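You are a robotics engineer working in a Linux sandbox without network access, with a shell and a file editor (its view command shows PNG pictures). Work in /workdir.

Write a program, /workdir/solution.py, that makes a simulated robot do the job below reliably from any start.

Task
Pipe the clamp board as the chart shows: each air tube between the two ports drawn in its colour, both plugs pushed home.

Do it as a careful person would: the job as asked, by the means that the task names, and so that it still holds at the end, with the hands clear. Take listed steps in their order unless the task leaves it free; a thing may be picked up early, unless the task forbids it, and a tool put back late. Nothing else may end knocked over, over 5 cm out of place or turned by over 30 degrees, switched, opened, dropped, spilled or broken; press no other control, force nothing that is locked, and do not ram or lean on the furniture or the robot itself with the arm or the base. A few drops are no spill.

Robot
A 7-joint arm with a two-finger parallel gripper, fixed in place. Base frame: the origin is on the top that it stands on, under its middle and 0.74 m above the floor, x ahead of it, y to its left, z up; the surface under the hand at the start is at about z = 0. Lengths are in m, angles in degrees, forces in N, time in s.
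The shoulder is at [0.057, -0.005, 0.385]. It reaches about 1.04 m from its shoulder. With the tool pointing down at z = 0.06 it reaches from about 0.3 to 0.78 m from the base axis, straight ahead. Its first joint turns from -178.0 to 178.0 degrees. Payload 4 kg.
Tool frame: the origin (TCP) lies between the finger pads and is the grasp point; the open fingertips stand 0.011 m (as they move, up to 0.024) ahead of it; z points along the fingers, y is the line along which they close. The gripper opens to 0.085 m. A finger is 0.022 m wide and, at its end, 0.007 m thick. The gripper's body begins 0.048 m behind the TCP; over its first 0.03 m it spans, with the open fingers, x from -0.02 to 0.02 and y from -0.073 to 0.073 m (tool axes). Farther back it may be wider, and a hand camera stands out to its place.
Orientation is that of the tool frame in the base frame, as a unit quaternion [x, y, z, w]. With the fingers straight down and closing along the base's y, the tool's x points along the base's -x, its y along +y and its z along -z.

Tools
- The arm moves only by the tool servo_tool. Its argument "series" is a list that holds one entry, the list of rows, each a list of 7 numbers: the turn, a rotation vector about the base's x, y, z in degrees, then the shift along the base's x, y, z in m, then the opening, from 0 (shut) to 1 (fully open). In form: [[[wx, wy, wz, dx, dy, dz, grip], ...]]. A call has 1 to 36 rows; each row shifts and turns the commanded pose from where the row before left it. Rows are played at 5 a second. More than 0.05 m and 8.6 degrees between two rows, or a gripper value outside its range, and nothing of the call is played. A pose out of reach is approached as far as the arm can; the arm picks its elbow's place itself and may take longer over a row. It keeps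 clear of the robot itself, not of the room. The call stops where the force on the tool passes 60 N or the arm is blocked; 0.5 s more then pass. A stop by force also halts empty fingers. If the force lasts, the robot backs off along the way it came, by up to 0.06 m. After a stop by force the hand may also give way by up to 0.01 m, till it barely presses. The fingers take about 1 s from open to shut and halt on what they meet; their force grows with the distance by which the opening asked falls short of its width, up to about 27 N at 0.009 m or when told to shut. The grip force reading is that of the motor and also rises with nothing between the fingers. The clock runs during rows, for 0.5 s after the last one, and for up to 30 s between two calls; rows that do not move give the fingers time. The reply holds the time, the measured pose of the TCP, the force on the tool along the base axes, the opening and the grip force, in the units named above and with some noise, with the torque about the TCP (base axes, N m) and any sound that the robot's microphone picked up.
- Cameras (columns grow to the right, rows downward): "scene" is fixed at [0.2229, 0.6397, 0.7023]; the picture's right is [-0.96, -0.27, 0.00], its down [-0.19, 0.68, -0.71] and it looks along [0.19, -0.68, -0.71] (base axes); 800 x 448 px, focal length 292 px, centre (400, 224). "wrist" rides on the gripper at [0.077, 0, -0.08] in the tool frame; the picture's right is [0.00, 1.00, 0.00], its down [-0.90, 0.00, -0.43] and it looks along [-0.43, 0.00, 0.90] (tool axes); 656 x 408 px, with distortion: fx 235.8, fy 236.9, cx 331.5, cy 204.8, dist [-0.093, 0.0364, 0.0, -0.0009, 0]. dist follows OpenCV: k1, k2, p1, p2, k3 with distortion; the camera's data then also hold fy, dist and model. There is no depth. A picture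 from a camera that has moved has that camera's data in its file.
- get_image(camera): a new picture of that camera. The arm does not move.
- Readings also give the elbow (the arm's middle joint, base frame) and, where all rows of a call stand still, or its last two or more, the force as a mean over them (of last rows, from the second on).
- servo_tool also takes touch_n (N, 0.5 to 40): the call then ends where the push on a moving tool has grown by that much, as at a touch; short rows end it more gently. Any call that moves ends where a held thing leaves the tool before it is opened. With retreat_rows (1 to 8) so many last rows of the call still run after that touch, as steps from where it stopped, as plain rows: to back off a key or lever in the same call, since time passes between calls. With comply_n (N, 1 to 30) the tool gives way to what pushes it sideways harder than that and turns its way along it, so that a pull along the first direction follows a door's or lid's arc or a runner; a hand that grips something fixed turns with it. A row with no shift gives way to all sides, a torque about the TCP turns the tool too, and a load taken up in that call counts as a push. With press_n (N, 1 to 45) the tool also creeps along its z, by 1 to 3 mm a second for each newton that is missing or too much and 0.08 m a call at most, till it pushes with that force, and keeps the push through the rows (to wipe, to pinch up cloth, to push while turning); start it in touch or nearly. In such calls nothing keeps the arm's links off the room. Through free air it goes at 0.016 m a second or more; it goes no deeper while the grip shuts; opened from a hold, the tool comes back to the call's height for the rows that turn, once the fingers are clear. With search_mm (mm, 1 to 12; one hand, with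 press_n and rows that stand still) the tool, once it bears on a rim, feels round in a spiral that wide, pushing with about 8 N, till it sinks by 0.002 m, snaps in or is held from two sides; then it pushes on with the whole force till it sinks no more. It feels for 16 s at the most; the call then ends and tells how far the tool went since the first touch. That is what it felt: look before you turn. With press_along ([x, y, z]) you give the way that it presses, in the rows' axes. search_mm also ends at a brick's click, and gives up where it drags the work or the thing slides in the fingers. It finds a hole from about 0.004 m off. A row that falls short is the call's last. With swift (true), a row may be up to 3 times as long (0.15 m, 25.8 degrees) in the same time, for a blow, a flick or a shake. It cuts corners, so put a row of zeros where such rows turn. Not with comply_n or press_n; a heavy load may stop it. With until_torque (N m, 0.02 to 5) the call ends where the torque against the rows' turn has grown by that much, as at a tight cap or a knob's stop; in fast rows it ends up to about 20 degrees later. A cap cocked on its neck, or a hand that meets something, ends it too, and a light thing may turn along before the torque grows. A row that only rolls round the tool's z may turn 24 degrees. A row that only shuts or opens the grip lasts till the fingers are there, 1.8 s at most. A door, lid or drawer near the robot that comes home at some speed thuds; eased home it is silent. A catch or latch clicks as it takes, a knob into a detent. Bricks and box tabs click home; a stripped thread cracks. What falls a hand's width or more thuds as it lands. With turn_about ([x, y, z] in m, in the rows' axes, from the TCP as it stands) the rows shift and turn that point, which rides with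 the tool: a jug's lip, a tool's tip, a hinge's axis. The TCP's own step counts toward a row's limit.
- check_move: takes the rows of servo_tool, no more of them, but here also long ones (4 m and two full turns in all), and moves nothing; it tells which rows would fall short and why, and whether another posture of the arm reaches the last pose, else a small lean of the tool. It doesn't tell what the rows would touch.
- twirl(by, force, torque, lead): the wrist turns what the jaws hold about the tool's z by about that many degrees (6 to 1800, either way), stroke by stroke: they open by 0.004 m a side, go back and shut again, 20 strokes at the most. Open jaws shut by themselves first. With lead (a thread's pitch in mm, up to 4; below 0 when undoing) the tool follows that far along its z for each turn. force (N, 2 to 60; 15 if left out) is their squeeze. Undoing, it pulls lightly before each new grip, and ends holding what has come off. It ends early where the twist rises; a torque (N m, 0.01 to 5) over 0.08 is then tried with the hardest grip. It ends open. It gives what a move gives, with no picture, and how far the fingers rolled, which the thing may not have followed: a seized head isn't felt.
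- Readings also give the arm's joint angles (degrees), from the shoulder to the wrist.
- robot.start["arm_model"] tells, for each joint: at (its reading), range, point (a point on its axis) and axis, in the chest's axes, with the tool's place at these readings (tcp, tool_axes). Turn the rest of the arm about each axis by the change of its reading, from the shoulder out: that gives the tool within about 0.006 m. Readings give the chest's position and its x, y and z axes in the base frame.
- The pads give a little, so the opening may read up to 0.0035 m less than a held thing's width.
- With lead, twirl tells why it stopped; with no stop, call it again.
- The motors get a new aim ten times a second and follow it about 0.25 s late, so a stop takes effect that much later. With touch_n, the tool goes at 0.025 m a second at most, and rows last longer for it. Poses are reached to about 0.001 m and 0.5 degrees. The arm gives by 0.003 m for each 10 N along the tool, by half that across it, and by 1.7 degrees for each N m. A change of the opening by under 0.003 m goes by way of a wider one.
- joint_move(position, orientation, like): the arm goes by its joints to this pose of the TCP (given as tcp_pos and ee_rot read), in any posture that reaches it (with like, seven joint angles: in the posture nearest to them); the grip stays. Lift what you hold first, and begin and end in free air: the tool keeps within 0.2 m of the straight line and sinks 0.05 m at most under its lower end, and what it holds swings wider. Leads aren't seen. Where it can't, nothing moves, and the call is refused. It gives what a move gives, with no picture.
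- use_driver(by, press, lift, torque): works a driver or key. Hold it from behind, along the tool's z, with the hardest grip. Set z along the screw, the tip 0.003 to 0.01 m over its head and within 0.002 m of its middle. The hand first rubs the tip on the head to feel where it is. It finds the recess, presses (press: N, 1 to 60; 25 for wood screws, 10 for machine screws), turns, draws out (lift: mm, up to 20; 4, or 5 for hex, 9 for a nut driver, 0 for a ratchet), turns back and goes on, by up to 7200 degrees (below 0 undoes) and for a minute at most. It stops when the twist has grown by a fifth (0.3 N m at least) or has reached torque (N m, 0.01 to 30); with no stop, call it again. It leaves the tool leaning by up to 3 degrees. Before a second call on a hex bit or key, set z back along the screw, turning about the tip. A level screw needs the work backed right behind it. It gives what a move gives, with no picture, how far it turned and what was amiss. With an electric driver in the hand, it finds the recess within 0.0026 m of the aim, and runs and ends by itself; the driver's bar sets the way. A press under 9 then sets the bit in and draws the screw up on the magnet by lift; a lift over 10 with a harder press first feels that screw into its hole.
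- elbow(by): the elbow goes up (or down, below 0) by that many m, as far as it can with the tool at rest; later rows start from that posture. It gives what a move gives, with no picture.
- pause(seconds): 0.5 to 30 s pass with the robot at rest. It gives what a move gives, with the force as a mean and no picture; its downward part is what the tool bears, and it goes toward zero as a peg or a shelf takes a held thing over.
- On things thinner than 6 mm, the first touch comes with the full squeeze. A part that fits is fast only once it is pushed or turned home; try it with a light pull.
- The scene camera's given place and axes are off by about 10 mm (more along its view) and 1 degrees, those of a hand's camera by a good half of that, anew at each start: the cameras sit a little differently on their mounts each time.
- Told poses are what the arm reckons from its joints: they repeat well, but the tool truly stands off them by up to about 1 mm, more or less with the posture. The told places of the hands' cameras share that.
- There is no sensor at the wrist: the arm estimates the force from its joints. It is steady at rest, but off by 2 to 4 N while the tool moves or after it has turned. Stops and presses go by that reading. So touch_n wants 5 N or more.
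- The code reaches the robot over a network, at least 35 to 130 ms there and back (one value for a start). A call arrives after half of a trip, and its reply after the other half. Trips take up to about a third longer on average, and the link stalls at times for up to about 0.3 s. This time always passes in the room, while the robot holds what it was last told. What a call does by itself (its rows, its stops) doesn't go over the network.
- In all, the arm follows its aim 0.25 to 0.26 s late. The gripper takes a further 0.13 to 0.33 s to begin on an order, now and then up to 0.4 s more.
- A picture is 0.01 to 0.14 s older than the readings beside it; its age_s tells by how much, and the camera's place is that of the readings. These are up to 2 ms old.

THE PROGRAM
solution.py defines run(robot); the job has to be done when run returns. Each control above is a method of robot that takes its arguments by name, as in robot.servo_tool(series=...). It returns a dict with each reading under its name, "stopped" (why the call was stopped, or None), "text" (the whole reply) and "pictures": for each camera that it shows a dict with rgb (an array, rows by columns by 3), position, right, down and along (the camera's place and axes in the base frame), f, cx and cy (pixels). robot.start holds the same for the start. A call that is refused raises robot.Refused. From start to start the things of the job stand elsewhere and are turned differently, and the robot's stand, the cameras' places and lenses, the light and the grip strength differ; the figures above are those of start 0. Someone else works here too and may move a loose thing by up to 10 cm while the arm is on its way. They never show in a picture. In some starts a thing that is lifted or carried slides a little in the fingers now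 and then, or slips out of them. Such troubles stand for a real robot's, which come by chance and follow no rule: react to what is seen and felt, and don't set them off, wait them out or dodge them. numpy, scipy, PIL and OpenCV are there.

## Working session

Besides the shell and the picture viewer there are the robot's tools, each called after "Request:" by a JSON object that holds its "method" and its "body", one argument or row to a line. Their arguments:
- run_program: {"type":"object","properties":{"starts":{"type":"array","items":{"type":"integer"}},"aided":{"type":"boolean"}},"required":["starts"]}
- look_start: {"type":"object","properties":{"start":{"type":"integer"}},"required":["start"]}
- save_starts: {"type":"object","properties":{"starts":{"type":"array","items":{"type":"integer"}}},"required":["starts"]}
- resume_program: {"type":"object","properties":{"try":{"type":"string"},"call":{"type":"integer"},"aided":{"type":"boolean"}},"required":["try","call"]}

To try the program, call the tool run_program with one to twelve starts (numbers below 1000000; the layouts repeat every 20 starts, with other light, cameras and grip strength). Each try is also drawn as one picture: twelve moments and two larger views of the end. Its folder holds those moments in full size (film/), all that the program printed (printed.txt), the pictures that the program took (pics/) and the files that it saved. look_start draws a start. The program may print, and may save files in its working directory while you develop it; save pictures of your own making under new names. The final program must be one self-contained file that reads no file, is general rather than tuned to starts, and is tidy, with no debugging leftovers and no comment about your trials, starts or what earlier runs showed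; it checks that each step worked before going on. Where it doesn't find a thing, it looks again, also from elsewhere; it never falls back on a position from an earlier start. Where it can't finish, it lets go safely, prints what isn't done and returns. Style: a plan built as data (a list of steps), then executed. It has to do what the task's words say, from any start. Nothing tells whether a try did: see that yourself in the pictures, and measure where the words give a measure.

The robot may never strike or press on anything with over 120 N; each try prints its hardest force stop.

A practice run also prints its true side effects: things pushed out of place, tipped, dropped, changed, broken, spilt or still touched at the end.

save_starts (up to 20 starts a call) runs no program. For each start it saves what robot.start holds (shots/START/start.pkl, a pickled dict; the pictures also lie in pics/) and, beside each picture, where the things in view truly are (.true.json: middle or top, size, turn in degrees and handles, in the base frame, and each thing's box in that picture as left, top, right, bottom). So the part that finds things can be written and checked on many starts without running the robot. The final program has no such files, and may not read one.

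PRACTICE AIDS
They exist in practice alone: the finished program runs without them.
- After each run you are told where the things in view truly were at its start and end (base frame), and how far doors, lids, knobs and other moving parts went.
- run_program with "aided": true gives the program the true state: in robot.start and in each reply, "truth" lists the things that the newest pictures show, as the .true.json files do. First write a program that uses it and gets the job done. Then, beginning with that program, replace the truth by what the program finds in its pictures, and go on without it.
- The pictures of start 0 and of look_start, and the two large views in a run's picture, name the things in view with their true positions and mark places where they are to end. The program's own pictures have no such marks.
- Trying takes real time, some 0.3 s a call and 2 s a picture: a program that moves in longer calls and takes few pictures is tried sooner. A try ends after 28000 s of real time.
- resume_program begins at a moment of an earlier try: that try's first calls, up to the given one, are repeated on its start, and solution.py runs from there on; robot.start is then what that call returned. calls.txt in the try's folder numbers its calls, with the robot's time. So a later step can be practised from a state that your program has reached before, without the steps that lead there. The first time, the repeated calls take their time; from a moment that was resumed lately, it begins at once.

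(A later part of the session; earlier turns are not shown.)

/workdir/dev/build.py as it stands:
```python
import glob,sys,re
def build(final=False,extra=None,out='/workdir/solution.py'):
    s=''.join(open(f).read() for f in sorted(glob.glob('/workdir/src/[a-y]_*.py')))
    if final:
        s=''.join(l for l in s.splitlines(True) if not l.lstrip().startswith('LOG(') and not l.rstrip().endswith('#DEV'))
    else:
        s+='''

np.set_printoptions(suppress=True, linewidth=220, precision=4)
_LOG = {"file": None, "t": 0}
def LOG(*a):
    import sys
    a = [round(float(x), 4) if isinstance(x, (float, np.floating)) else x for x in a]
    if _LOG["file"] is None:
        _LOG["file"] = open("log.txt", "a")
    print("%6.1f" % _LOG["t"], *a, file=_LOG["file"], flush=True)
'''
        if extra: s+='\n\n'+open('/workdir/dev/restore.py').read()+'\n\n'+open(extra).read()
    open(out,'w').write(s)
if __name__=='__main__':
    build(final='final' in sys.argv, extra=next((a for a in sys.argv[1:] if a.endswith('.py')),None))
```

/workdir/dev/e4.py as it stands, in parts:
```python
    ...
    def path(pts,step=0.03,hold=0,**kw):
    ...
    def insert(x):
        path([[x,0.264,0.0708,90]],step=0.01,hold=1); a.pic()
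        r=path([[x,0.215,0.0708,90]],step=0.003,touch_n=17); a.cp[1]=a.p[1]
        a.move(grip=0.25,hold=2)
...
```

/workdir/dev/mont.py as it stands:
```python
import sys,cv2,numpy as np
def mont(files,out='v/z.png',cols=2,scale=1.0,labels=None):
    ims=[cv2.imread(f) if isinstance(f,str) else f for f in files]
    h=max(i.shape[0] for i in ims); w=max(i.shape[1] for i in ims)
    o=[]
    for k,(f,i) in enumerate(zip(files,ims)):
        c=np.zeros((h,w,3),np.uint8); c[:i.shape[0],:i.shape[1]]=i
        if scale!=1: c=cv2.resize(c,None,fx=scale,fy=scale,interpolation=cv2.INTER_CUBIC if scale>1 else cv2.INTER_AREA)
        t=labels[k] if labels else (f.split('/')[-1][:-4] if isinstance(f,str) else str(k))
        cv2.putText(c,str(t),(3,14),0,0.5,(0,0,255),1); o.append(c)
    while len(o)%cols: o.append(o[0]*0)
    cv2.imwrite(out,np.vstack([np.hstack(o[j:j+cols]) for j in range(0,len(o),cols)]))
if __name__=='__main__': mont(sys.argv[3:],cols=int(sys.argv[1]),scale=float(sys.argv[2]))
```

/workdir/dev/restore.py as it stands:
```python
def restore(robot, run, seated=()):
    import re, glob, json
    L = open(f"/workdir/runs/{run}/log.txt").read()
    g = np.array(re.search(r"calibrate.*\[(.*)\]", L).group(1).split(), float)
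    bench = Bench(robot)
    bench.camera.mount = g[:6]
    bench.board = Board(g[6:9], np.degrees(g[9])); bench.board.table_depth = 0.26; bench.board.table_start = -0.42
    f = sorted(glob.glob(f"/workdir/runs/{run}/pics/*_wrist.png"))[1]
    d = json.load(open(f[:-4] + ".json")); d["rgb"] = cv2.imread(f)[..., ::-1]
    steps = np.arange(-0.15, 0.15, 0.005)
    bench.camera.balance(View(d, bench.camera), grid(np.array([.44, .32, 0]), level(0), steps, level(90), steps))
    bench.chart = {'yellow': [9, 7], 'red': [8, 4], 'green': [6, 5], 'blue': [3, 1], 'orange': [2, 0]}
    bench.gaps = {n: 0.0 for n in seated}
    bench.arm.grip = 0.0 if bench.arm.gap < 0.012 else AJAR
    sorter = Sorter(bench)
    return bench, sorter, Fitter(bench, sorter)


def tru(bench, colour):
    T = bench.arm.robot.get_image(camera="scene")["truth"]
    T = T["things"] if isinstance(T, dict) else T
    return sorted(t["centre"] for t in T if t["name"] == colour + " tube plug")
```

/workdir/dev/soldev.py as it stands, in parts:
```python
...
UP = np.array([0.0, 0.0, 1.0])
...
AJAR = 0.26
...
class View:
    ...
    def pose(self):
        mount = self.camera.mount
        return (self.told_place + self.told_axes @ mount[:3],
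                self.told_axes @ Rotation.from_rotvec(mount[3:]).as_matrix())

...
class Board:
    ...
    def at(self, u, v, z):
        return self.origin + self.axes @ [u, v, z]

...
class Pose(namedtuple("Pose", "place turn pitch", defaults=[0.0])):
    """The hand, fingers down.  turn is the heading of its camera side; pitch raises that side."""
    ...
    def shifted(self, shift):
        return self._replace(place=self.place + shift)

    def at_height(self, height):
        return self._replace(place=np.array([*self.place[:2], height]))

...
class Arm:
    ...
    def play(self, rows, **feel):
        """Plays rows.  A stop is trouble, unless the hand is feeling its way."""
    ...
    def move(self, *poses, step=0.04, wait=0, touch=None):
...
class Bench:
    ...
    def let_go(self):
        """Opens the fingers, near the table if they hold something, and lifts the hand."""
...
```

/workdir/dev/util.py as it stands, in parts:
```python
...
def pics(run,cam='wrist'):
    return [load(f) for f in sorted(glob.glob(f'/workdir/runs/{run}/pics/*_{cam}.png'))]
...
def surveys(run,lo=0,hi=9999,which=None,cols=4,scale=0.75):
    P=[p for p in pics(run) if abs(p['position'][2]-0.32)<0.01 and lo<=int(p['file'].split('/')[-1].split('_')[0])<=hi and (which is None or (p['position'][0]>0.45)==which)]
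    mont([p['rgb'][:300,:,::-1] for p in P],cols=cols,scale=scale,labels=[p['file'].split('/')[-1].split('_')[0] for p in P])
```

```bash
cd /workdir; python3 dev/rep.py 020; grep -v "      at" runs/020_start27/log.txt | cut -c1-200 | head -50; grep -n -A45 "PLUG IN blue 3" runs/020_start21/log.txt | grep -v "      at" | cut -c1-200; grep "inspect\|depth" runs/020_start21/log.txt
```

```text
21 moves 11 rake 1 free 0 slip 0 trouble 0 search 0 nosnap 0 inhand (-0.4, 0.7) tailv (0.2107, 0.2161) d1 0.0045 d2 (0.0122, 0.0144) F 19 
25 moves 10 rake 1 free 0 slip 0 trouble 0 search 0 nosnap 0 inhand (-1.3, 0.1) tailv (0.2119, 0.2262) d1 0.0041 d2 (0.0126, 0.0134) F 8 
27 moves 10 rake 1 free 0 slip 0 trouble 24 search 0 nosnap 0 inhand (-1.0, 0.7) tailv (0.2079, 0.2154) d1 0.0042 d2 (0.0129, 0.0143) F 7 
28 moves 12 rake 2 free 0 slip 0 trouble 0 search 0 nosnap 0 inhand (-1.7, 0.4) tailv (0.2097, 0.2254) d1 0.004 d2 (0.0125, 0.0141) F 14 [('116.4', 'orange', [0.029, 0.0])]
29 moves 11 rake 0 free 0 slip 2 trouble 2 search 0 nosnap 0 inhand (-0.3, 2.1) tailv (0.211, 0.246) d1 0.0041 d2 (0.0121, 0.0155) F 17 
32 moves 11 rake 2 free 0 slip 0 trouble 0 search 0 nosnap 0 inhand (-0.8, 0.4) tailv (0.2084, 0.2224) d1 0.0046 d2 (0.0134, 0.0148) F 16 
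38 moves 9 rake 1 free 0 slip 0 trouble 0 search 1 nosnap 0 inhand (-0.9, 1.2) tailv (0.2075, 0.2204) d1 0.0003 d2 (0.0132, 0.0147) F 18 
39 moves 11 rake 0 free 0 slip 0 trouble 0 search 0 nosnap 0 inhand (-1.4, 0.3) tailv (0.2066, 0.2279) d1 0.0044 d2 (0.0125, 0.0146) F 18 
44 moves 13 rake 1 free 0 slip 0 trouble 0 search 0 nosnap 0 inhand (-0.7, 1.1) tailv (0.2094, 0.2179) d1 0.0041 d2 (0.0132, 0.018) F 19 [('115.1', 'orange', [-0.018, 0.01])]
54 moves 12 rake 1 free 0 slip 0 trouble 0 search 0 nosnap 0 inhand (-1.1, -0.3) tailv (0.2078, 0.2246) d1 0.0043 d2 (0.0133, 0.0141) F 9 
56 moves 10 rake 2 free 0 slip 0 trouble 0 search 0 nosnap 0 inhand (-1.3, 0.2) tailv (0.2091, 0.2248) d1 0.0033 d2 (0.0122, 0.0138) F 15 
57 moves 25 rake 5 free 1 slip 1 trouble 1 search 0 nosnap 0 inhand (-1.4, 0.3) tailv (0.2122, 0.2424) d1 0.0043 d2 (0.0134, 0.0142) F 17 [('469.2', 'green', [-0.217, -0.045])]
  25.9 calibrate 41 39 0.2021 [ 0.0011  0.0036  0.0147  0.0047 -0.0008 -0.0047  0.2595  0.2302  0.0006 -0.0006]
  25.9 table 0.258 -0.43 [0.9382 0.9963 1.0748]
  33.6 chart {'yellow': [9, 7], 'red': [8, 4], 'green': [6, 5], 'blue': [3, 1], 'orange': [2, 0]}
  39.1    option red len 0.396 [-0.3014  0.1668 -0.1028  0.1378  0.0933  0.1243] cost -0.3696 (0, 'move_tube') []
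  39.1    option orange len 0.4 [0.246  0.0513 0.4448 0.0437 0.6435 0.0508] cost -0.3696 (-1, 'rake') ['yellow']
  39.1    option blue len 0.4 [0.1707 0.0832 0.3668 0.1174 0.5596 0.1669] cost -0.1471 (8, 'move_tube') ['yellow']
  39.1    option yellow len 0.4 [-0.2087  0.0472 -0.0123  0.0829  0.1811  0.1323] cost -0.4438 (0, 'move_tube') []
  39.1    option green len 0.396 [0.2942 0.2275 0.4907 0.1876 0.6856 0.1636] cost -0.4438 (8, 'move_tube') ['red']
  39.1 rake [(array([0.4209, 0.031 , 0.0263]), 90, -15), (array([0.4209, 0.0773, 0.0263]), 90, -10)]
  61.0    option green len 0.396 [0.2942 0.2274 0.4907 0.1876 0.6856 0.1636] cost -0.4438 (8, 'move_tube') ['red']
  61.0    option red len 0.4 [-0.3014  0.1661 -0.1043  0.1378  0.0944  0.1264] cost -0.3696 (0, 'move_tube') []
  61.0    option orange len 0.4 [0.2457 0.0593 0.4427 0.0844 0.6379 0.0474] cost 0.6304 (8, 'move_tube') ['yellow']
  61.0    option blue len 0.4 [0.1707 0.0833 0.3667 0.1172 0.5595 0.1662] cost -0.2212 (0, 'move_tube') []
  61.0    option yellow len 0.4 [-0.2087  0.0471 -0.012   0.0827  0.1816  0.1322] cost -0.4438 (0, 'move_tube') []
  70.8 move yellow held 0.2 from -0.0113 0.0817 to -0.024 0.17 0.2219
  89.9    option red len 0.396 [-0.3013  0.1672 -0.1027  0.1381  0.0933  0.1249] cost -0.3696 (0, 'move_tube') []
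  89.9    option orange len 0.4 [0.2456 0.0597 0.443  0.0845 0.6389 0.0488] cost 0.8529 (0, 'move_tube') []
  89.9    option blue len 0.4 [0.1707 0.0835 0.3666 0.1176 0.5594 0.1664] cost -0.2212 (0, 'move_tube') []
  89.9    option green len 0.396 [0.2941 0.227  0.4906 0.1878 0.6854 0.1639] cost -0.1471 (8, 'move_tube') ['red']
 101.3 move red held 0.2 from -0.1025 0.1374 to -0.059 0.135 0.1848
 119.9    option orange len 0.4 [0.2457 0.0593 0.4431 0.0843 0.6393 0.0488] cost 0.8529 (0, 'move_tube') []
 119.9    option blue len 0.4 [0.1707 0.0833 0.3668 0.1173 0.5596 0.1669] cost -0.2212 (0, 'move_tube') []
 119.9    option green len 0.396 [0.2942 0.2274 0.4907 0.1878 0.6856 0.1639] cost -0.2954 (0, 'move_tube') []
 129.8 move green held 0.072 from 0.3649 0.2142 to -0.18 0.1 0.1477
 154.1    option green len 0.396 [-0.2536  0.1474 -0.0533  0.1496  0.1425  0.1617] cost 0.7046 (0, 'move_tube') []
 154.1    option orange len 0.4 [0.2457 0.0592 0.4432 0.0844 0.6392 0.0482] cost 0.8529 (0, 'move_tube') []
 154.1    option blue len 0.4 [0.1707 0.0833 0.3667 0.1174 0.5594 0.1664] cost -0.2212 (0, 'move_tube') []
 162.5 move blue held 0.2 from 0.3666 0.1156 to -0.129 0.065 0.1106
 179.2    option blue len 0.396 [-0.3285  0.1327 -0.1288  0.1147  0.0675  0.1057] cost 0.7788 (0, 'move_tube') []
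 179.2    option green len 0.396 [-0.2536  0.1473 -0.0541  0.1499  0.141   0.1615] cost 0.7046 (0, 'move_tube') []
 179.2    option orange len 0.4 [0.2457 0.0593 0.4434 0.0844 0.6394 0.0474] cost 0.8529 (0, 'move_tube') []
 187.6 move green held 0.2 from -0.0536 0.149 to -0.094 0.1 0.1477
 206.8    option blue len 0.4 [-0.3299  0.1319 -0.1314  0.115   0.0675  0.1056] cost 0.7788 (0, 'move_tube') []
 206.8    option orange len 0.4 [0.2457 0.0592 0.4432 0.0844 0.6393 0.0487] cost 0.8529 (0, 'move_tube') []
 218.4 move blue held 0.2 from -0.1318 0.1136 to -0.129 0.065 0.1106
 232.1    option orange len 0.4 [0.2457 0.0593 0.4432 0.0844 0.6392 0.0485] cost 0.8529 (0, 'move_tube') []
 243.7 move orange held 0.2 from 0.4427 0.0827 to -0.164 0.03 0.0735
 262.8 PLUG IN yellow 9
 266.8 TROUBLE Plugging the yellow tube into port 10 the tube is not to be seen
 268.1 PLUG IN yellow 9
 271.8 TROUBLE Plugging the yellow tube into port 10 the tube is not to be seen
 273.1 PLUG IN yellow 9
 276.9 TROUBLE Plugging the yellow tube into port 10 the tube is not to be seen
 278.1 PLUG IN yellow 9
 281.9 TROUBLE Plugging the yellow tube into port 10 the tube is not to be seen
 283.1 PLUG IN yellow 9
 286.9 TROUBLE Plugging the yellow tube into port 10 the tube is not to be seen
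 288.2 PLUG IN yellow 9
 291.9 TROUBLE Plugging the yellow tube into port 10 the tube is not to be seen
 293.2 PLUG IN yellow 7
331: 520.6 PLUG IN blue 3
334- 525.4    option blue len 0.396 [-0.3325  0.1157 -0.1318  0.1105  0.0649  0.1148] cost -0.3696 (0, 'move_tube') []
342- 537.0 move blue held 0.2 from -0.1323 0.1111 to -0.104 0.09 0.1848
351- 557.0 plug blue [0.0923 0.1806 0.0061] [ 0.9984 -0.0103  0.0553] 0.0
358- 569.8 in hand [0.0003 0.001  0.    ] [-0.9997  0.0234 -0.0012] 0.0
361- 572.8 depth 0.0045
363- 574.9 depth 0.0122 snap
366- 577.6 inspect blue 3 [-0.0001 -0.0001 -0.    ] 0.0021
367- 577.6 PLUG IN blue 1
370- 582.7 tail blue [-0.0821  0.2136  0.004 ] 170.1945 0.428
374- 589.5 plug blue [-0.0811  0.2143  0.0036] [-0.9826  0.1855 -0.0052] 0.0008
 319.8 depth 0.005
 323.2 depth 0.0141 snap
 326.7 inspect yellow 9 [-0.0001 -0.0015  0.    ] 0.0007
 357.8 depth 0.0045
 361.1 depth 0.0139 snap
 364.5 inspect yellow 7 [-0.0002 -0.0011 -0.    ] 0.0014
 396.0 depth 0.0046
 398.5 depth 0.0142 snap
 401.4 inspect red 8 [-0.     -0.0015 -0.    ] 0.0
 429.1 depth 0.0049
 431.5 depth 0.0139 snap
 434.2 inspect red 4 [-0.0002 -0.0013 -0.    ] 0.0
 485.5 depth 0.005
 488.0 depth 0.0144 snap
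 490.7 inspect green 6 [-0.0001 -0.0017 -0.    ] 0.0
 515.5 depth 0.0065
 517.7 depth 0.014 snap
 520.6 inspect green 5 [-0.     -0.0014 -0.    ] 0.0
 572.8 depth 0.0045
 574.9 depth 0.0122 snap
 577.6 inspect blue 3 [-0.0001 -0.0001 -0.    ] 0.0021
 606.0 depth 0.0067
 608.2 depth 0.0142 snap
 611.0 inspect blue 1 [ 0.0001 -0.0011 -0.    ] 0.0021
 664.7 depth 0.0062
 667.0 depth 0.0142 snap
 669.7 inspect orange 2 [ 0.     -0.0014 -0.    ] 0.0027
 701.0 depth 0.006
 703.1 depth 0.0131 snap
 706.0 inspect orange 0 [ 0.0002 -0.0004 -0.    ] 0.0013
 707.4 inspect blue 1 [ 0.0004 -0.0015  0.    ] 0.0022
 707.4 inspect orange 0 [ 0.0002 -0.0008 -0.    ] 0.0015
 709.4 inspect red 4 [-0.0003 -0.0015 -0.    ] 0.0
 709.4 inspect green 5 [-0.0003 -0.0015 -0.    ] 0.0015
 709.4 inspect blue 3 [-0.0004  0.0001  0.    ] 0.0008
 709.4 inspect orange 2 [-0.0002 -0.0008  0.    ] 0.0015
 711.4 inspect yellow 7 [ 0.0003 -0.0015  0.    ] 0.0008
 711.4 inspect green 6 [ 0.0004 -0.0017 -0.    ] 0.0
 713.1 inspect yellow 9 [ 0.0003 -0.0019  0.    ] 0.0023
 713.1 inspect red 8 [ 0.0004 -0.002  -0.    ] 0.0
```

```bash
cd /workdir && python3 -c "
import sys; sys.path.insert(0,'dev')
from util import *
surveys('020_start27',0,140,False,3,0.9)
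"; sed -n '/move yellow/,/move red/p' runs/020_start27/log.txt | cut -c1-200 | head -20; sed -n 351,367p runs/020_start21/log.txt | cut -c1-250; grep -n "thud" runs/020_start27/log.txt | cut -c1-200
```

```text
  70.8 move yellow held 0.2 from -0.0113 0.0817 to -0.024 0.17 0.2219
  75.2       at [0.2359 0.452  0.0325] -3.1 -0.0 F [0.6, 1.5, 0.9] gap 0.0053    elbow [0.099, 0.3539, 0.608] J [85, 58, 25, 99, -42, 33, -36]
  76.9       at [0.2356 0.4519 0.0323] -3.1 -0.0 F [1.1, 2.1, 1.3] gap 0.0224    elbow [0.099, 0.3539, 0.608] J [85, 58, 25, 99, -42, 33, -36]
  78.5       at [0.2353 0.452  0.1206] -3.1 0.1 F [-1.4, 1.2, -0.2] gap 0.0224  thud  elbow [0.0689, 0.318, 0.66] J [90, 49, 33, 99, -36, 44, -41]
  79.8       at [0.2357 0.452  0.2398] -3.1 -0.0 F [0.4, 1.0, 1.6] gap 0.0224    elbow [0.0491, 0.2601, 0.7161] J [94, 38, 40, 94, -28, 58, -47]
  83.6       at [0.2495 0.3303 0.2411] 90.0 -0.1 F [-1.4, 0.3, -0.9] gap 0.0224   {'like': [60.141767317849805, 30.0, 0.0, 85.0, 0.0, 70.0, 29.82553664739273]} elbow [0.1968, 0.109, 0.7671] J [40, 25,
  84.6       at [0.2494 0.3304 0.24  ] 90.0 -0.1 F [-0.5, 0.2, -0.3] gap 0.0224    elbow [0.198, 0.11, 0.767] J [40, 25, -26, 112, 15, 46, 15]
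  85.4       at [0.2494 0.3305 0.2402] 90.0 -0.1 F [-0.1, -0.5, -0.6] gap 0.0224    elbow [0.198, 0.11, 0.767] J [40, 25, -26, 112, 15, 46, 15]
  88.9       at [0.6195 0.3302 0.2404] 89.8 0.2 F [-1.2, 1.5, 0.5] gap 0.0224   {'like': [30.53201647355708, 30.0, 0.0, 85.0, 0.0, 70.0, 59.43528749168546]} elbow [0.3481, 0.1911, 0.625] J [34, 55, 11
  89.9       at [0.6199 0.3297 0.2413] 90.1 -0.2 F [-0.3, 0.3, 1.6] gap 0.0224    elbow [0.3469, 0.1922, 0.625] J [35, 55, 11, 49, -9, 76, 64]
  89.9    option red len 0.396 [-0.3013  0.1672 -0.1027  0.1381  0.0933  0.1249] cost -0.3696 (0, 'move_tube') []
  89.9    option orange len 0.4 [0.2456 0.0597 0.443  0.0845 0.6389 0.0488] cost 0.8529 (0, 'move_tube') []
  89.9    option blue len 0.4 [0.1707 0.0835 0.3666 0.1176 0.5594 0.1664] cost -0.2212 (0, 'move_tube') []
  89.9    option green len 0.396 [0.2941 0.227  0.4906 0.1878 0.6854 0.1639] cost -0.1471 (8, 'move_tube') ['red']
  93.8       at [0.1561 0.3687 0.1094] -6.7 0.3 F [1.0, 1.3, 0.8] gap 0.0224    elbow [0.0369, 0.2811, 0.6977] J [96, 42, 29, 120, -42, 28, -42]
  95.6       at [0.1563 0.3676 0.037 ] -6.7 -0.2 F [-1.3, -1.4, 0.4] gap 0.0224    elbow [0.0822, 0.3271, 0.649] J [87, 51, 17, 120, -52, 17, -32]
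  96.6       at [0.1573 0.3668 0.0354] -6.7 -0.2 F [-0.3, -0.4, 1.3] gap 0.0224    elbow [0.0841, 0.3269, 0.648] J [87, 51, 17, 120, -52, 16, -32]
  97.5       at [0.1569 0.3676 0.0369] -6.7 0.3 F [0.5, 2.8, 2.2] gap 0.0224    elbow [0.0799, 0.3271, 0.6488] J [87, 51, 17, 120, -52, 16, -32]
  98.5       at [0.156  0.3663 0.0358] -6.7 -0.2 F [1.3, 0.4, 1.7] gap 0.0224    elbow [0.084, 0.3272, 0.649] J [87, 51, 17, 120, -52, 16, -32]
  99.6       at [0.157  0.3676 0.0249] -7.0 0.0 F [-0.8, 2.3, -2.3] gap 0.0224   {'touch_n': 12} elbow [0.0859, 0.335, 0.6391] J [86, 53, 16, 119, -53, 16, -32]
 557.0 plug blue [0.0923 0.1806 0.0061] [ 0.9984 -0.0103  0.0553] 0.0
 558.6       at [0.3319 0.4106 0.0366] 179.5 -3.4 F [0.7, -2.7, 0.5] gap 0.0224    elbow [0.3209, 0.2421, 0.6101] J [44, 58, -23, 98, 45, 32, 84]
 559.5       at [0.3328 0.4113 0.0366] 179.5 -3.1 F [0.6, -1.7, 0.2] gap 0.0224    elbow [0.323, 0.239, 0.61] J [43, 58, -23, 98, 45, 32, 84]
 560.7       at [0.3336 0.4113 0.0246] 179.6 -3.1 F [1.6, -0.5, 0.7] gap 0.0224   {'touch_n': 12} elbow [0.3249, 0.2459, 0.6] J [44, 60, -23, 97, 45, 32, 84]
 562.5       at [0.3335 0.4113 0.0246] 179.6 -3.1 F [1.8, -0.2, 0.7] gap 0.0099    elbow [0.3249, 0.2459, 0.6] J [44, 60, -23, 97, 45, 32, 84]
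 568.5       at [0.4498 0.2804 0.0966] 89.6 -0.2 F [-0.4, 1.3, -0.3] gap 0.0099    elbow [0.3349, 0.148, 0.6669] J [29, 48, -10, 100, 14, 34, 42]
 569.8       at [0.4497 0.2656 0.0698] 90.2 -0.1 F [-0.3, 0.5, -1.3] gap 0.0099    elbow [0.348, 0.1489, 0.653] J [28, 51, -9, 101, 15, 29, 43]
 569.8 in hand [0.0003 0.001  0.    ] [-0.9997  0.0234 -0.0012] 0.0
 571.6       at [0.4494 0.2555 0.0701] 90.3 0.4 F [-0.9, 5.1, 0.1] gap 0.0099   {'touch_n': 15} elbow [0.35, 0.14, 0.6559] J [27, 50, -10, 103, 15, 28, 44]
 572.8       at [0.4494 0.2555 0.07  ] 90.2 0.1 F [-0.2, 0.9, 0.1] gap 0.0096    elbow [0.35, 0.141, 0.6551] J [27, 50, -9, 103, 15, 28, 44]
 572.8 depth 0.0045
 574.9       at [0.4493 0.2478 0.07  ] 90.5 0.3 F [1.5, -2.3, -2.0] gap 0.0099 stopped in row 7: the force on the tool changed by as much as was asked; the commanded pos snap {'touch_n': 17} elbow [0.3509, 0.1347, 0.657] J [26, 50, -10, 104, 16, 27, 
 574.9 depth 0.0122 snap
 576.4       at [0.4499 0.2498 0.0701] 90.5 0.3 F [0.6, -1.5, -0.8] gap 0.0224    elbow [0.3509, 0.1369, 0.657] J [26, 50, -10, 104, 16, 27, 44]
 577.6       at [0.4494 0.2497 0.1203] 90.2 0.2 F [1.7, 0.0, 0.3] gap 0.0224    elbow [0.3281, 0.1161, 0.688] J [24, 44, -12, 103, 14, 35, 45]
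 577.6 inspect blue 3 [-0.0001 -0.0001 -0.    ] 0.0021
 577.6 PLUG IN blue 1
51:  78.5       at [0.2353 0.452  0.1206] -3.1 0.1 F [-1.4, 1.2, -0.2] gap 0.0224  thud  elbow [0.0689, 0.318, 0.66] J [90, 49, 33, 99, -36, 44, -41]
```

View /workdir/v/z.png

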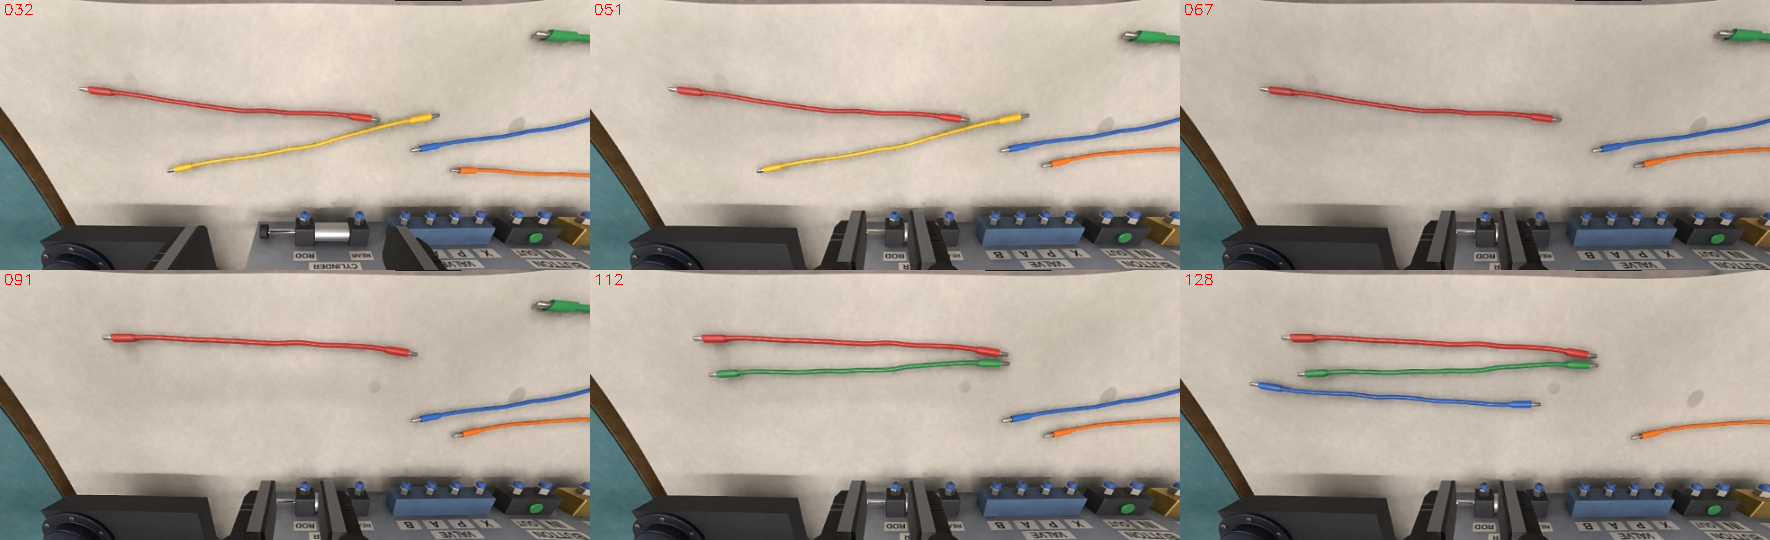

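```bash
cd /workdir && sed -n 52,66p runs/020_start27/calls.txt | cut -c1-200; cat > dev/x6.py <<'E'
def run(robot):
    bench, sorter, fitter = restore(robot, "020_start27"); arm = bench.arm
    def show():
        robot.get_image(camera="wrist")
        T = robot.get_image(camera="scene")["truth"]
        T = T["things"] if isinstance(T, dict) else T
        print([(t["name"][7:], t["centre"]) for t in T if t["name"].startswith("yellow")], arm.gap)
    show()
    arm.grip = AJAR
    arm.play([[0]*6])
    show(); show()
E
python3 dev/build.py dev/x6.py
```

```text
52 83.6 s joint_move
53 84.6 s servo_tool
54 84.6 s get_image
55 85.4 s servo_tool
56 88.9 s joint_move
57 89.9 s servo_tool
58 89.9 s get_image
59 93.8 s servo_tool
60 93.8 s get_image
61 95.6 s servo_tool
62 96.6 s servo_tool
63 97.5 s servo_tool
64 98.5 s servo_tool
65 99.6 s servo_tool
66 101.3 s servo_tool
```

```bash
cd /workdir && sed -n 42,52p runs/020_start27/calls.txt | cut -c1-200
```

```text
42 64.6 s servo_tool
43 64.6 s get_image
44 66.6 s servo_tool
45 67.6 s servo_tool
46 68.9 s servo_tool
47 70.8 s servo_tool
48 75.2 s servo_tool
49 76.9 s servo_tool
50 78.5 s servo_tool
51 79.8 s servo_tool
52 83.6 s joint_move
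```

Request:
{"method": "resume_program", "body": {
  "try": "020_start27",
  "call": 48,
  "aided": true
}}

```text
start 27: the program ran to its end; ended at 77 s after 7 calls; force stops 0; side effects: clamp yellow tube is still touched; picture: runs/021_start27/film.png
truly, at the start (base frame, m): green air tube middle [0.747, 0.422, 0.004]; green tube plug middle [0.932, 0.396, 0.005], turned -94.0 degrees; green tube plug middle [0.563, 0.456, 0.005], turned 76.0 degrees; red air tube middle [0.157, 0.372, 0.004]; red tube plug middle [0.344, 0.357, 0.005], turned -91.0 degrees; red tube plug middle [-0.028, 0.395, 0.005], turned 77.0 degrees; orange air tube middle [0.703, 0.277, 0.004]; orange tube plug middle [0.89, 0.281, 0.005], turned -84.0 degrees; orange tube plug middle [0.516, 0.28, 0.005], turned 85.0 degrees; yellow air tube middle [0.248, 0.316, 0.004]; yellow tube plug middle [0.43, 0.36, 0.005], turned -72.0 degrees; yellow tube plug middle [0.064, 0.281, 0.005], turned 97.0 degrees; blue air tube middle [0.626, 0.351, 0.004]; blue tube plug middle [0.808, 0.395, 0.005], turned -73.0 degrees; blue tube plug middle [0.442, 0.316, 0.005], turned 99.0 degrees
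truly, at the end (base frame, m): green air tube middle [0.747, 0.422, 0.004]; green tube plug middle [0.932, 0.396, 0.005], turned -94.0 degrees; green tube plug middle [0.563, 0.456, 0.005], turned 76.0 degrees; red air tube middle [0.157, 0.372, 0.004]; red tube plug middle [0.344, 0.357, 0.005], turned -91.0 degrees; red tube plug middle [-0.028, 0.395, 0.005], turned 77.0 degrees; orange air tube middle [0.701, 0.307, 0.004]; orange tube plug middle [0.885, 0.283, 0.005], turned -107.0 degrees; orange tube plug middle [0.516, 0.293, 0.005], turned 103.0 degrees; yellow air tube middle [0.236, 0.479, 0.005]; yellow tube plug middle [0.412, 0.51, -0.016], turned 151.0 degrees; yellow tube plug middle [0.061, 0.512, -0.018], turned -152.0 degrees; blue air tube middle [0.626, 0.351, 0.004]; blue tube plug middle [0.808, 0.395, 0.005], turned -73.0 degrees; blue tube plug middle [0.442, 0.316, 0.005], turned 99.0 degrees
[('air tube', [0.236, 0.474, 0.006]), ('tube plug', [0.408, 0.514, -0.01]), ('tube plug', [0.065, 0.516, -0.014])] 0.0053
[('air tube', [0.236, 0.479, 0.005]), ('tube plug', [0.412, 0.51, -0.016]), ('tube plug', [0.061, 0.512, -0.018])] 0.0224
[('air tube', [0.236, 0.479, 0.005]), ('tube plug', [0.412, 0.51, -0.016]), ('tube plug', [0.061, 0.512, -0.018])] 0.0224
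```

```bash
cd /workdir && python3 -c "
import sys; sys.path.insert(0,'dev')
from util import *
P=pics('021_start27')[:2]; S=pics('021_start27','scene')[:2]
print([p['file'] for p in P+S])
mont([cv2.resize(p['rgb'][...,::-1],(800,448)) for p in [P[-1],S[-1]]],cols=2,scale=1.1)
"
```

```text
['/workdir/runs/021_start27/pics/062_wrist.png', '/workdir/runs/021_start27/pics/065_wrist.png', '/workdir/runs/021_start27/pics/063_scene.png', '/workdir/runs/021_start27/pics/066_scene.png']
```

View /workdir/v/z.png

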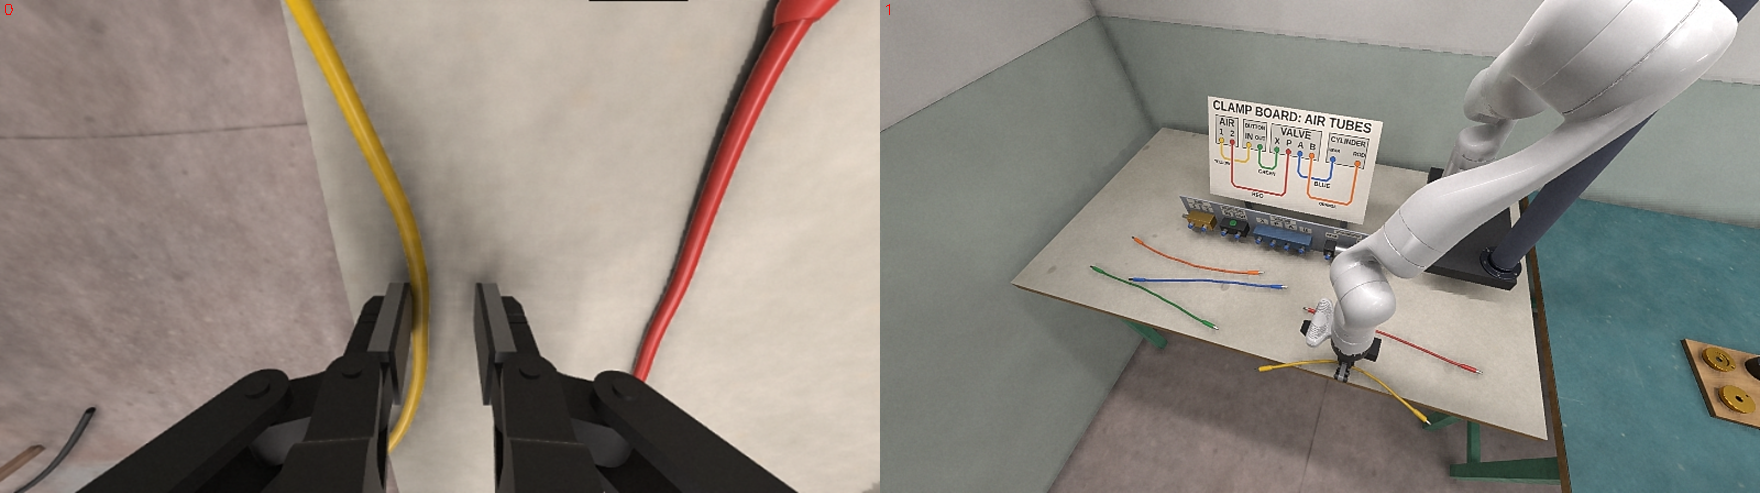

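```bash
cd /workdir && cat > dev/flop.py <<'E'
import sys,re,glob,numpy as np
np.set_printoptions(suppress=True,precision=3,linewidth=200)
R=[]
for run in sys.argv[1:]:
  for r in sorted(glob.glob(f'/workdir/runs/{run}_*')):
    L=[l for l in open(r+'/log.txt').read().splitlines() if '      at' not in l]
    for i,l in enumerate(L):
        m=re.search(r'(\S+) move (\w+) held (\S+) from (\S+) (\S+) to (\S+) (\S+) (\S+)',l)
        if not m: continue
        t=float(m[1]); held,u,v,lu,le,lo=map(float,m.groups()[2:])
        res=None
        for k in L[i+1:]:
            if ' move ' in k or ' rake ' in k or ' plug ' in k or ' free ' in k: break
            o=re.search(r'option (\w+) len (\S+) \[(.*?)\]',k)
            if o and o[1]==m[2]: res=np.array(o[3].split(),float); break
        R.append((r.split('/')[-1],t,m[2],held,lo-v,lu-u,lo,None if res is None else res[1::2]-lo))
mid=[x for x in R if abs(x[3]-.197)<.03]; oth=[x for x in R if abs(x[3]-.197)>=.03]
for name,S in (('mid',mid),('other',oth)):
    print(name,len(S),'astray after',sum(x[7] is not None for x in S))
    for x in S:
        if x[7] is not None and abs(x[7]).max()>.021: print(x[0],x[1],x[2],'held %.2f dv %.3f du %.3f lane %.3f'%x[3:7],x[7])
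E
python3 dev/flop.py 016 020
```

```text
mid 214 astray after 39
016_start20 138.9 orange held 0.19 dv 0.005 du -0.626 lane 0.074 [ 0.175  0.028 -0.1  ]
016_start20 203.5 orange held 0.20 dv -0.003 du -0.593 lane 0.074 [ 0.022  0.001 -0.016]
016_start22 69.7 green held 0.20 dv -0.026 du -0.438 lane 0.149 [0.063 0.004 0.006]
016_start26 75.5 yellow held 0.21 dv 0.149 du -0.060 lane 0.224 [ 0.011 -0.001 -0.025]
016_start30 103.1 blue held 0.19 dv 0.038 du -0.585 lane 0.112 [ 0.012 -0.002 -0.026]
016_start31 586.0 blue held 0.20 dv 0.077 du 0.028 lane 0.186 [ 0.007 -0.002 -0.021]
016_start33 50.3 yellow held 0.20 dv 0.140 du -0.105 lane 0.224 [ 0.001 -0.002 -0.023]
016_start33 73.8 red held 0.20 dv 0.076 du -0.010 lane 0.186 [ 0.047  0.002 -0.005]
016_start33 190.4 yellow held 0.20 dv 0.002 du 0.035 lane 0.224 [ 0.008 -0.003 -0.023]
016_start35 65.5 orange held 0.20 dv -0.016 du -0.528 lane 0.074 [ 0.029  0.002 -0.016]
016_start35 117.8 red held 0.20 dv 0.035 du 0.036 lane 0.186 [ 0.041  0.001 -0.015]
016_start35 339.0 blue held 0.20 dv -0.010 du -0.377 lane 0.112 [-0.031 -0.002  0.027]
016_start35 658.6 blue held 0.18 dv 0.082 du 0.021 lane 0.186 [ 0.035 -0.002 -0.08 ]
016_start35 684.6 blue held 0.20 dv 0.002 du 0.001 lane 0.186 [-0.025  0.005  0.013]
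016_start35 712.6 blue held 0.20 dv -0.005 du -0.001 lane 0.186 [-0.035 -0.01   0.031]
016_start35 735.3 blue held 0.20 dv 0.010 du 0.001 lane 0.186 [ 0.037  0.008 -0.036]
016_start35 758.5 blue held 0.20 dv -0.008 du -0.002 lane 0.186 [-0.019  0.011  0.029]
016_start35 782.2 blue held 0.20 dv -0.011 du 0.000 lane 0.186 [-0.036 -0.008  0.041]
020_start27 162.5 blue held 0.20 dv -0.005 du -0.496 lane 0.111 [ 0.022  0.004 -0.005]
020_start29 97.0 green held 0.17 dv 0.070 du -0.450 lane 0.149 [ 0.007 -0.005 -0.036]
020_start38 91.0 red held 0.20 dv 0.082 du 0.025 lane 0.186 [-0.001  0.001  0.041]
020_start39 193.7 orange held 0.20 dv 0.002 du -0.025 lane 0.074 [ 0.009 -0.001 -0.022]
020_start54 96.8 green held 0.20 dv -0.032 du -0.466 lane 0.149 [0.068 0.005 0.003]
020_start54 123.6 yellow held 0.17 dv 0.149 du -0.045 lane 0.224 [ 0.012 -0.009 -0.052]
020_start54 301.5 yellow held 0.17 dv 0.003 du 0.003 lane 0.224 [ 0.007 -0.004 -0.04 ]
020_start57 295.4 yellow held 0.20 dv 0.116 du -0.238 lane 0.224 [ 0.032 -0.     0.022]
020_start57 321.9 yellow held 0.20 dv 0.000 du -0.003 lane 0.224 [ 0.001 -0.001  0.03 ]
020_start57 345.1 yellow held 0.20 dv 0.001 du 0.002 lane 0.224 [-0.005 -0.001  0.024]
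020_start57 390.8 yellow held 0.20 dv 0.002 du -0.003 lane 0.224 [ 0.004 -0.001  0.023]
020_start57 417.7 yellow held 0.20 dv 0.001 du 0.003 lane 0.224 [-0.006 -0.     0.022]
020_start57 605.8 yellow held 0.20 dv 0.000 du -0.002 lane 0.224 [ 0.004 -0.001  0.025]
020_start57 626.9 yellow held 0.20 dv 0.001 du 0.001 lane 0.224 [-0.001 -0.002  0.022]
020_start57 651.0 yellow held 0.20 dv 0.002 du 0.003 lane 0.224 [ 0.007 -0.001  0.022]
020_start57 672.1 yellow held 0.20 dv 0.001 du -0.001 lane 0.224 [ 0.005 -0.001  0.022]
020_start57 693.0 yellow held 0.20 dv 0.001 du -0.002 lane 0.224 [ 0.004 -0.001  0.022]
020_start57 716.0 yellow held 0.20 dv 0.000 du -0.000 lane 0.224 [ 0.    -0.001  0.024]
020_start57 739.0 yellow held 0.20 dv 0.002 du -0.001 lane 0.224 [ 0.001 -0.     0.025]
other 62 astray after 45
016_start20 46.8 yellow held 0.12 dv 0.169 du -0.149 lane 0.224 [ 0.008 -0.005 -0.032]
016_start20 161.0 orange held 0.13 dv -0.080 du -0.589 lane 0.074 [ 0.185  0.047 -0.082]
016_start22 95.7 blue held 0.04 dv 0.039 du -0.525 lane 0.112 [ 0.006 -0.028 -0.068]
016_start24 77.3 yellow held 0.10 dv 0.186 du -0.033 lane 0.222 [ 0.002 -0.011 -0.044]
016_start24 126.1 blue held 0.06 dv 0.043 du -0.544 lane 0.111 [ 0.002 -0.005 -0.033]
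016_start30 215.9 yellow held 0.26 dv 0.141 du -0.068 lane 0.224 [-0.089 -0.011  0.007]
016_start31 46.0 yellow held 0.07 dv 0.184 du -0.066 lane 0.224 [ 0.009 -0.023 -0.119]
016_start34 308.2 yellow held 0.25 dv 0.148 du -0.042 lane 0.224 [-0.069 -0.009  0.014]
016_start35 44.5 yellow held 0.24 dv 0.073 du -0.016 lane 0.224 [-0.057 -0.006  0.023]
016_start36 201.5 blue held 0.10 dv 0.035 du -0.509 lane 0.112 [ 0.002 -0.004 -0.023]
016_start36 289.8 yellow held 0.38 dv 0.149 du 0.065 lane 0.224 [-0.157 -0.043  0.007]
016_start36 311.6 yellow held 0.34 dv 0.006 du -0.059 lane 0.224 [-0.13 -0.03  0.01]
020_start21 66.5 yellow held 0.34 dv 0.149 du -0.029 lane 0.222 [-0.107 -0.026  0.007]
020_start21 125.3 orange held 0.23 dv -0.054 du -0.554 lane 0.073 [0.003 0.005 0.025]
020_start28 96.9 yellow held 0.25 dv 0.148 du -0.112 lane 0.224 [-0.054 -0.009 -0.045]
020_start32 67.4 yellow held 0.26 dv 0.107 du -0.130 lane 0.224 [-0.031 -0.002  0.008]
020_start32 151.1 yellow held 0.26 dv -0.002 du -0.209 lane 0.224 [-0.032 -0.006  0.007]
020_start39 120.5 blue held 0.08 dv 0.037 du -0.549 lane 0.112 [-0.    -0.004 -0.023]
020_start44 46.5 yellow held 0.10 dv 0.185 du -0.087 lane 0.224 [ 0.003 -0.015 -0.085]
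020_start44 78.6 blue held 0.06 dv 0.043 du -0.544 lane 0.112 [-0.    -0.007 -0.032]
020_start57 76.7 red held 0.06 dv 0.133 du -0.145 lane 0.186 [ 0.003 -0.012 -0.067]
020_start57 152.1 blue held 0.10 dv 0.037 du -0.529 lane 0.112 [ 0.004 -0.005 -0.042]
```

```bash
cd /workdir && cat > dev/x6.py <<'E'
def run(robot):
    bench, sorter, fitter = restore(robot, "020_start27"); arm = bench.arm; board = bench.board
    def show(tag):
        T = robot.get_image(camera="scene")["truth"]
        T = T["things"] if isinstance(T, dict) else T
        print(tag, arm.pose.place.round(3), [t["centre"] for t in T if t["name"].startswith("yellow")])
    start = arm.pose.shifted(0.01 * UP)
    top = Pose(board.at(-0.024, 0.2219, 0.17), -3.1)
    arm.move(start, start.at_height(0.17), top, step=0.025)
    show("top")
    for _ in range(3):
        arm.play([[0]*6]); show("wait")
    for z in (0.13, 0.10, 0.07, 0.05, 0.032):
        arm.move(top.at_height(z), step=0.01); show("down")
    robot.get_image(camera="wrist")
    bench.let_go(); show("end")
E
python3 dev/build.py dev/x6.py
```

```text
(no output)
```

Request:
{"method": "resume_program", "body": {
  "try": "020_start27",
  "call": 47,
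  "aided": true
}}

```text
start 27: the program ran to its end; ended at 86 s after 22 calls; force stops 0; side effects: none; picture: runs/022_start27/film.png
truly, at the start (base frame, m): green air tube middle [0.747, 0.422, 0.004]; green tube plug middle [0.932, 0.396, 0.005], turned -94.0 degrees; green tube plug middle [0.563, 0.456, 0.005], turned 76.0 degrees; red air tube middle [0.157, 0.372, 0.004]; red tube plug middle [0.344, 0.357, 0.005], turned -91.0 degrees; red tube plug middle [-0.028, 0.395, 0.005], turned 77.0 degrees; orange air tube middle [0.703, 0.277, 0.004]; orange tube plug middle [0.89, 0.281, 0.005], turned -84.0 degrees; orange tube plug middle [0.516, 0.28, 0.005], turned 85.0 degrees; yellow air tube middle [0.248, 0.316, 0.004]; yellow tube plug middle [0.43, 0.36, 0.005], turned -72.0 degrees; yellow tube plug middle [0.064, 0.281, 0.005], turned 97.0 degrees; blue air tube middle [0.626, 0.351, 0.004]; blue tube plug middle [0.808, 0.395, 0.005], turned -73.0 degrees; blue tube plug middle [0.442, 0.316, 0.005], turned 99.0 degrees
truly, at the end (base frame, m): green air tube middle [0.747, 0.422, 0.004]; green tube plug middle [0.932, 0.396, 0.005], turned -94.0 degrees; green tube plug middle [0.563, 0.456, 0.005], turned 76.0 degrees; red air tube middle [0.157, 0.372, 0.004]; red tube plug middle [0.344, 0.357, 0.005], turned -91.0 degrees; red tube plug middle [-0.028, 0.395, 0.005], turned 77.0 degrees; orange air tube middle [0.701, 0.307, 0.004]; orange tube plug middle [0.885, 0.283, 0.005], turned -107.0 degrees; orange tube plug middle [0.516, 0.293, 0.005], turned 103.0 degrees; yellow air tube middle [0.235, 0.452, 0.004]; yellow tube plug middle [0.422, 0.437, 0.005], turned -98.0 degrees; yellow tube plug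 middle [0.048, 0.461, 0.005], turned 90.0 degrees; blue air tube middle [0.626, 0.351, 0.004]; blue tube plug middle [0.808, 0.395, 0.005], turned -73.0 degrees; blue tube plug middle [0.442, 0.316, 0.005], turned 99.0 degrees
top [0.235 0.452 0.17 ] [[0.233, 0.45, 0.109], [0.368, 0.443, 0.027], [0.093, 0.447, 0.041]]
wait [0.235 0.452 0.17 ] [[0.233, 0.452, 0.109], [0.367, 0.443, 0.026], [0.094, 0.457, 0.041]]
wait [0.235 0.452 0.17 ] [[0.233, 0.452, 0.109], [0.366, 0.445, 0.026], [0.094, 0.459, 0.04]]
wait [0.235 0.452 0.17 ] [[0.233, 0.452, 0.109], [0.366, 0.445, 0.026], [0.095, 0.46, 0.04]]
down [0.236 0.452 0.13 ] [[0.236, 0.453, 0.076], [0.394, 0.444, 0.015], [0.081, 0.463, 0.016]]
down [0.236 0.452 0.1  ] [[0.236, 0.453, 0.054], [0.409, 0.444, 0.011], [0.064, 0.466, 0.012]]
down [0.236 0.452 0.07 ] [[0.236, 0.453, 0.032], [0.418, 0.444, 0.006], [0.055, 0.467, 0.008]]
down [0.236 0.452 0.05 ] [[0.235, 0.454, 0.019], [0.421, 0.444, 0.005], [0.051, 0.467, 0.006]]
down [0.235 0.452 0.031] [[0.236, 0.454, 0.007], [0.422, 0.446, 0.006], [0.049, 0.469, 0.005]]
end [0.235 0.452 0.121] [[0.235, 0.452, 0.004], [0.422, 0.437, 0.005], [0.048, 0.461, 0.005]]
```

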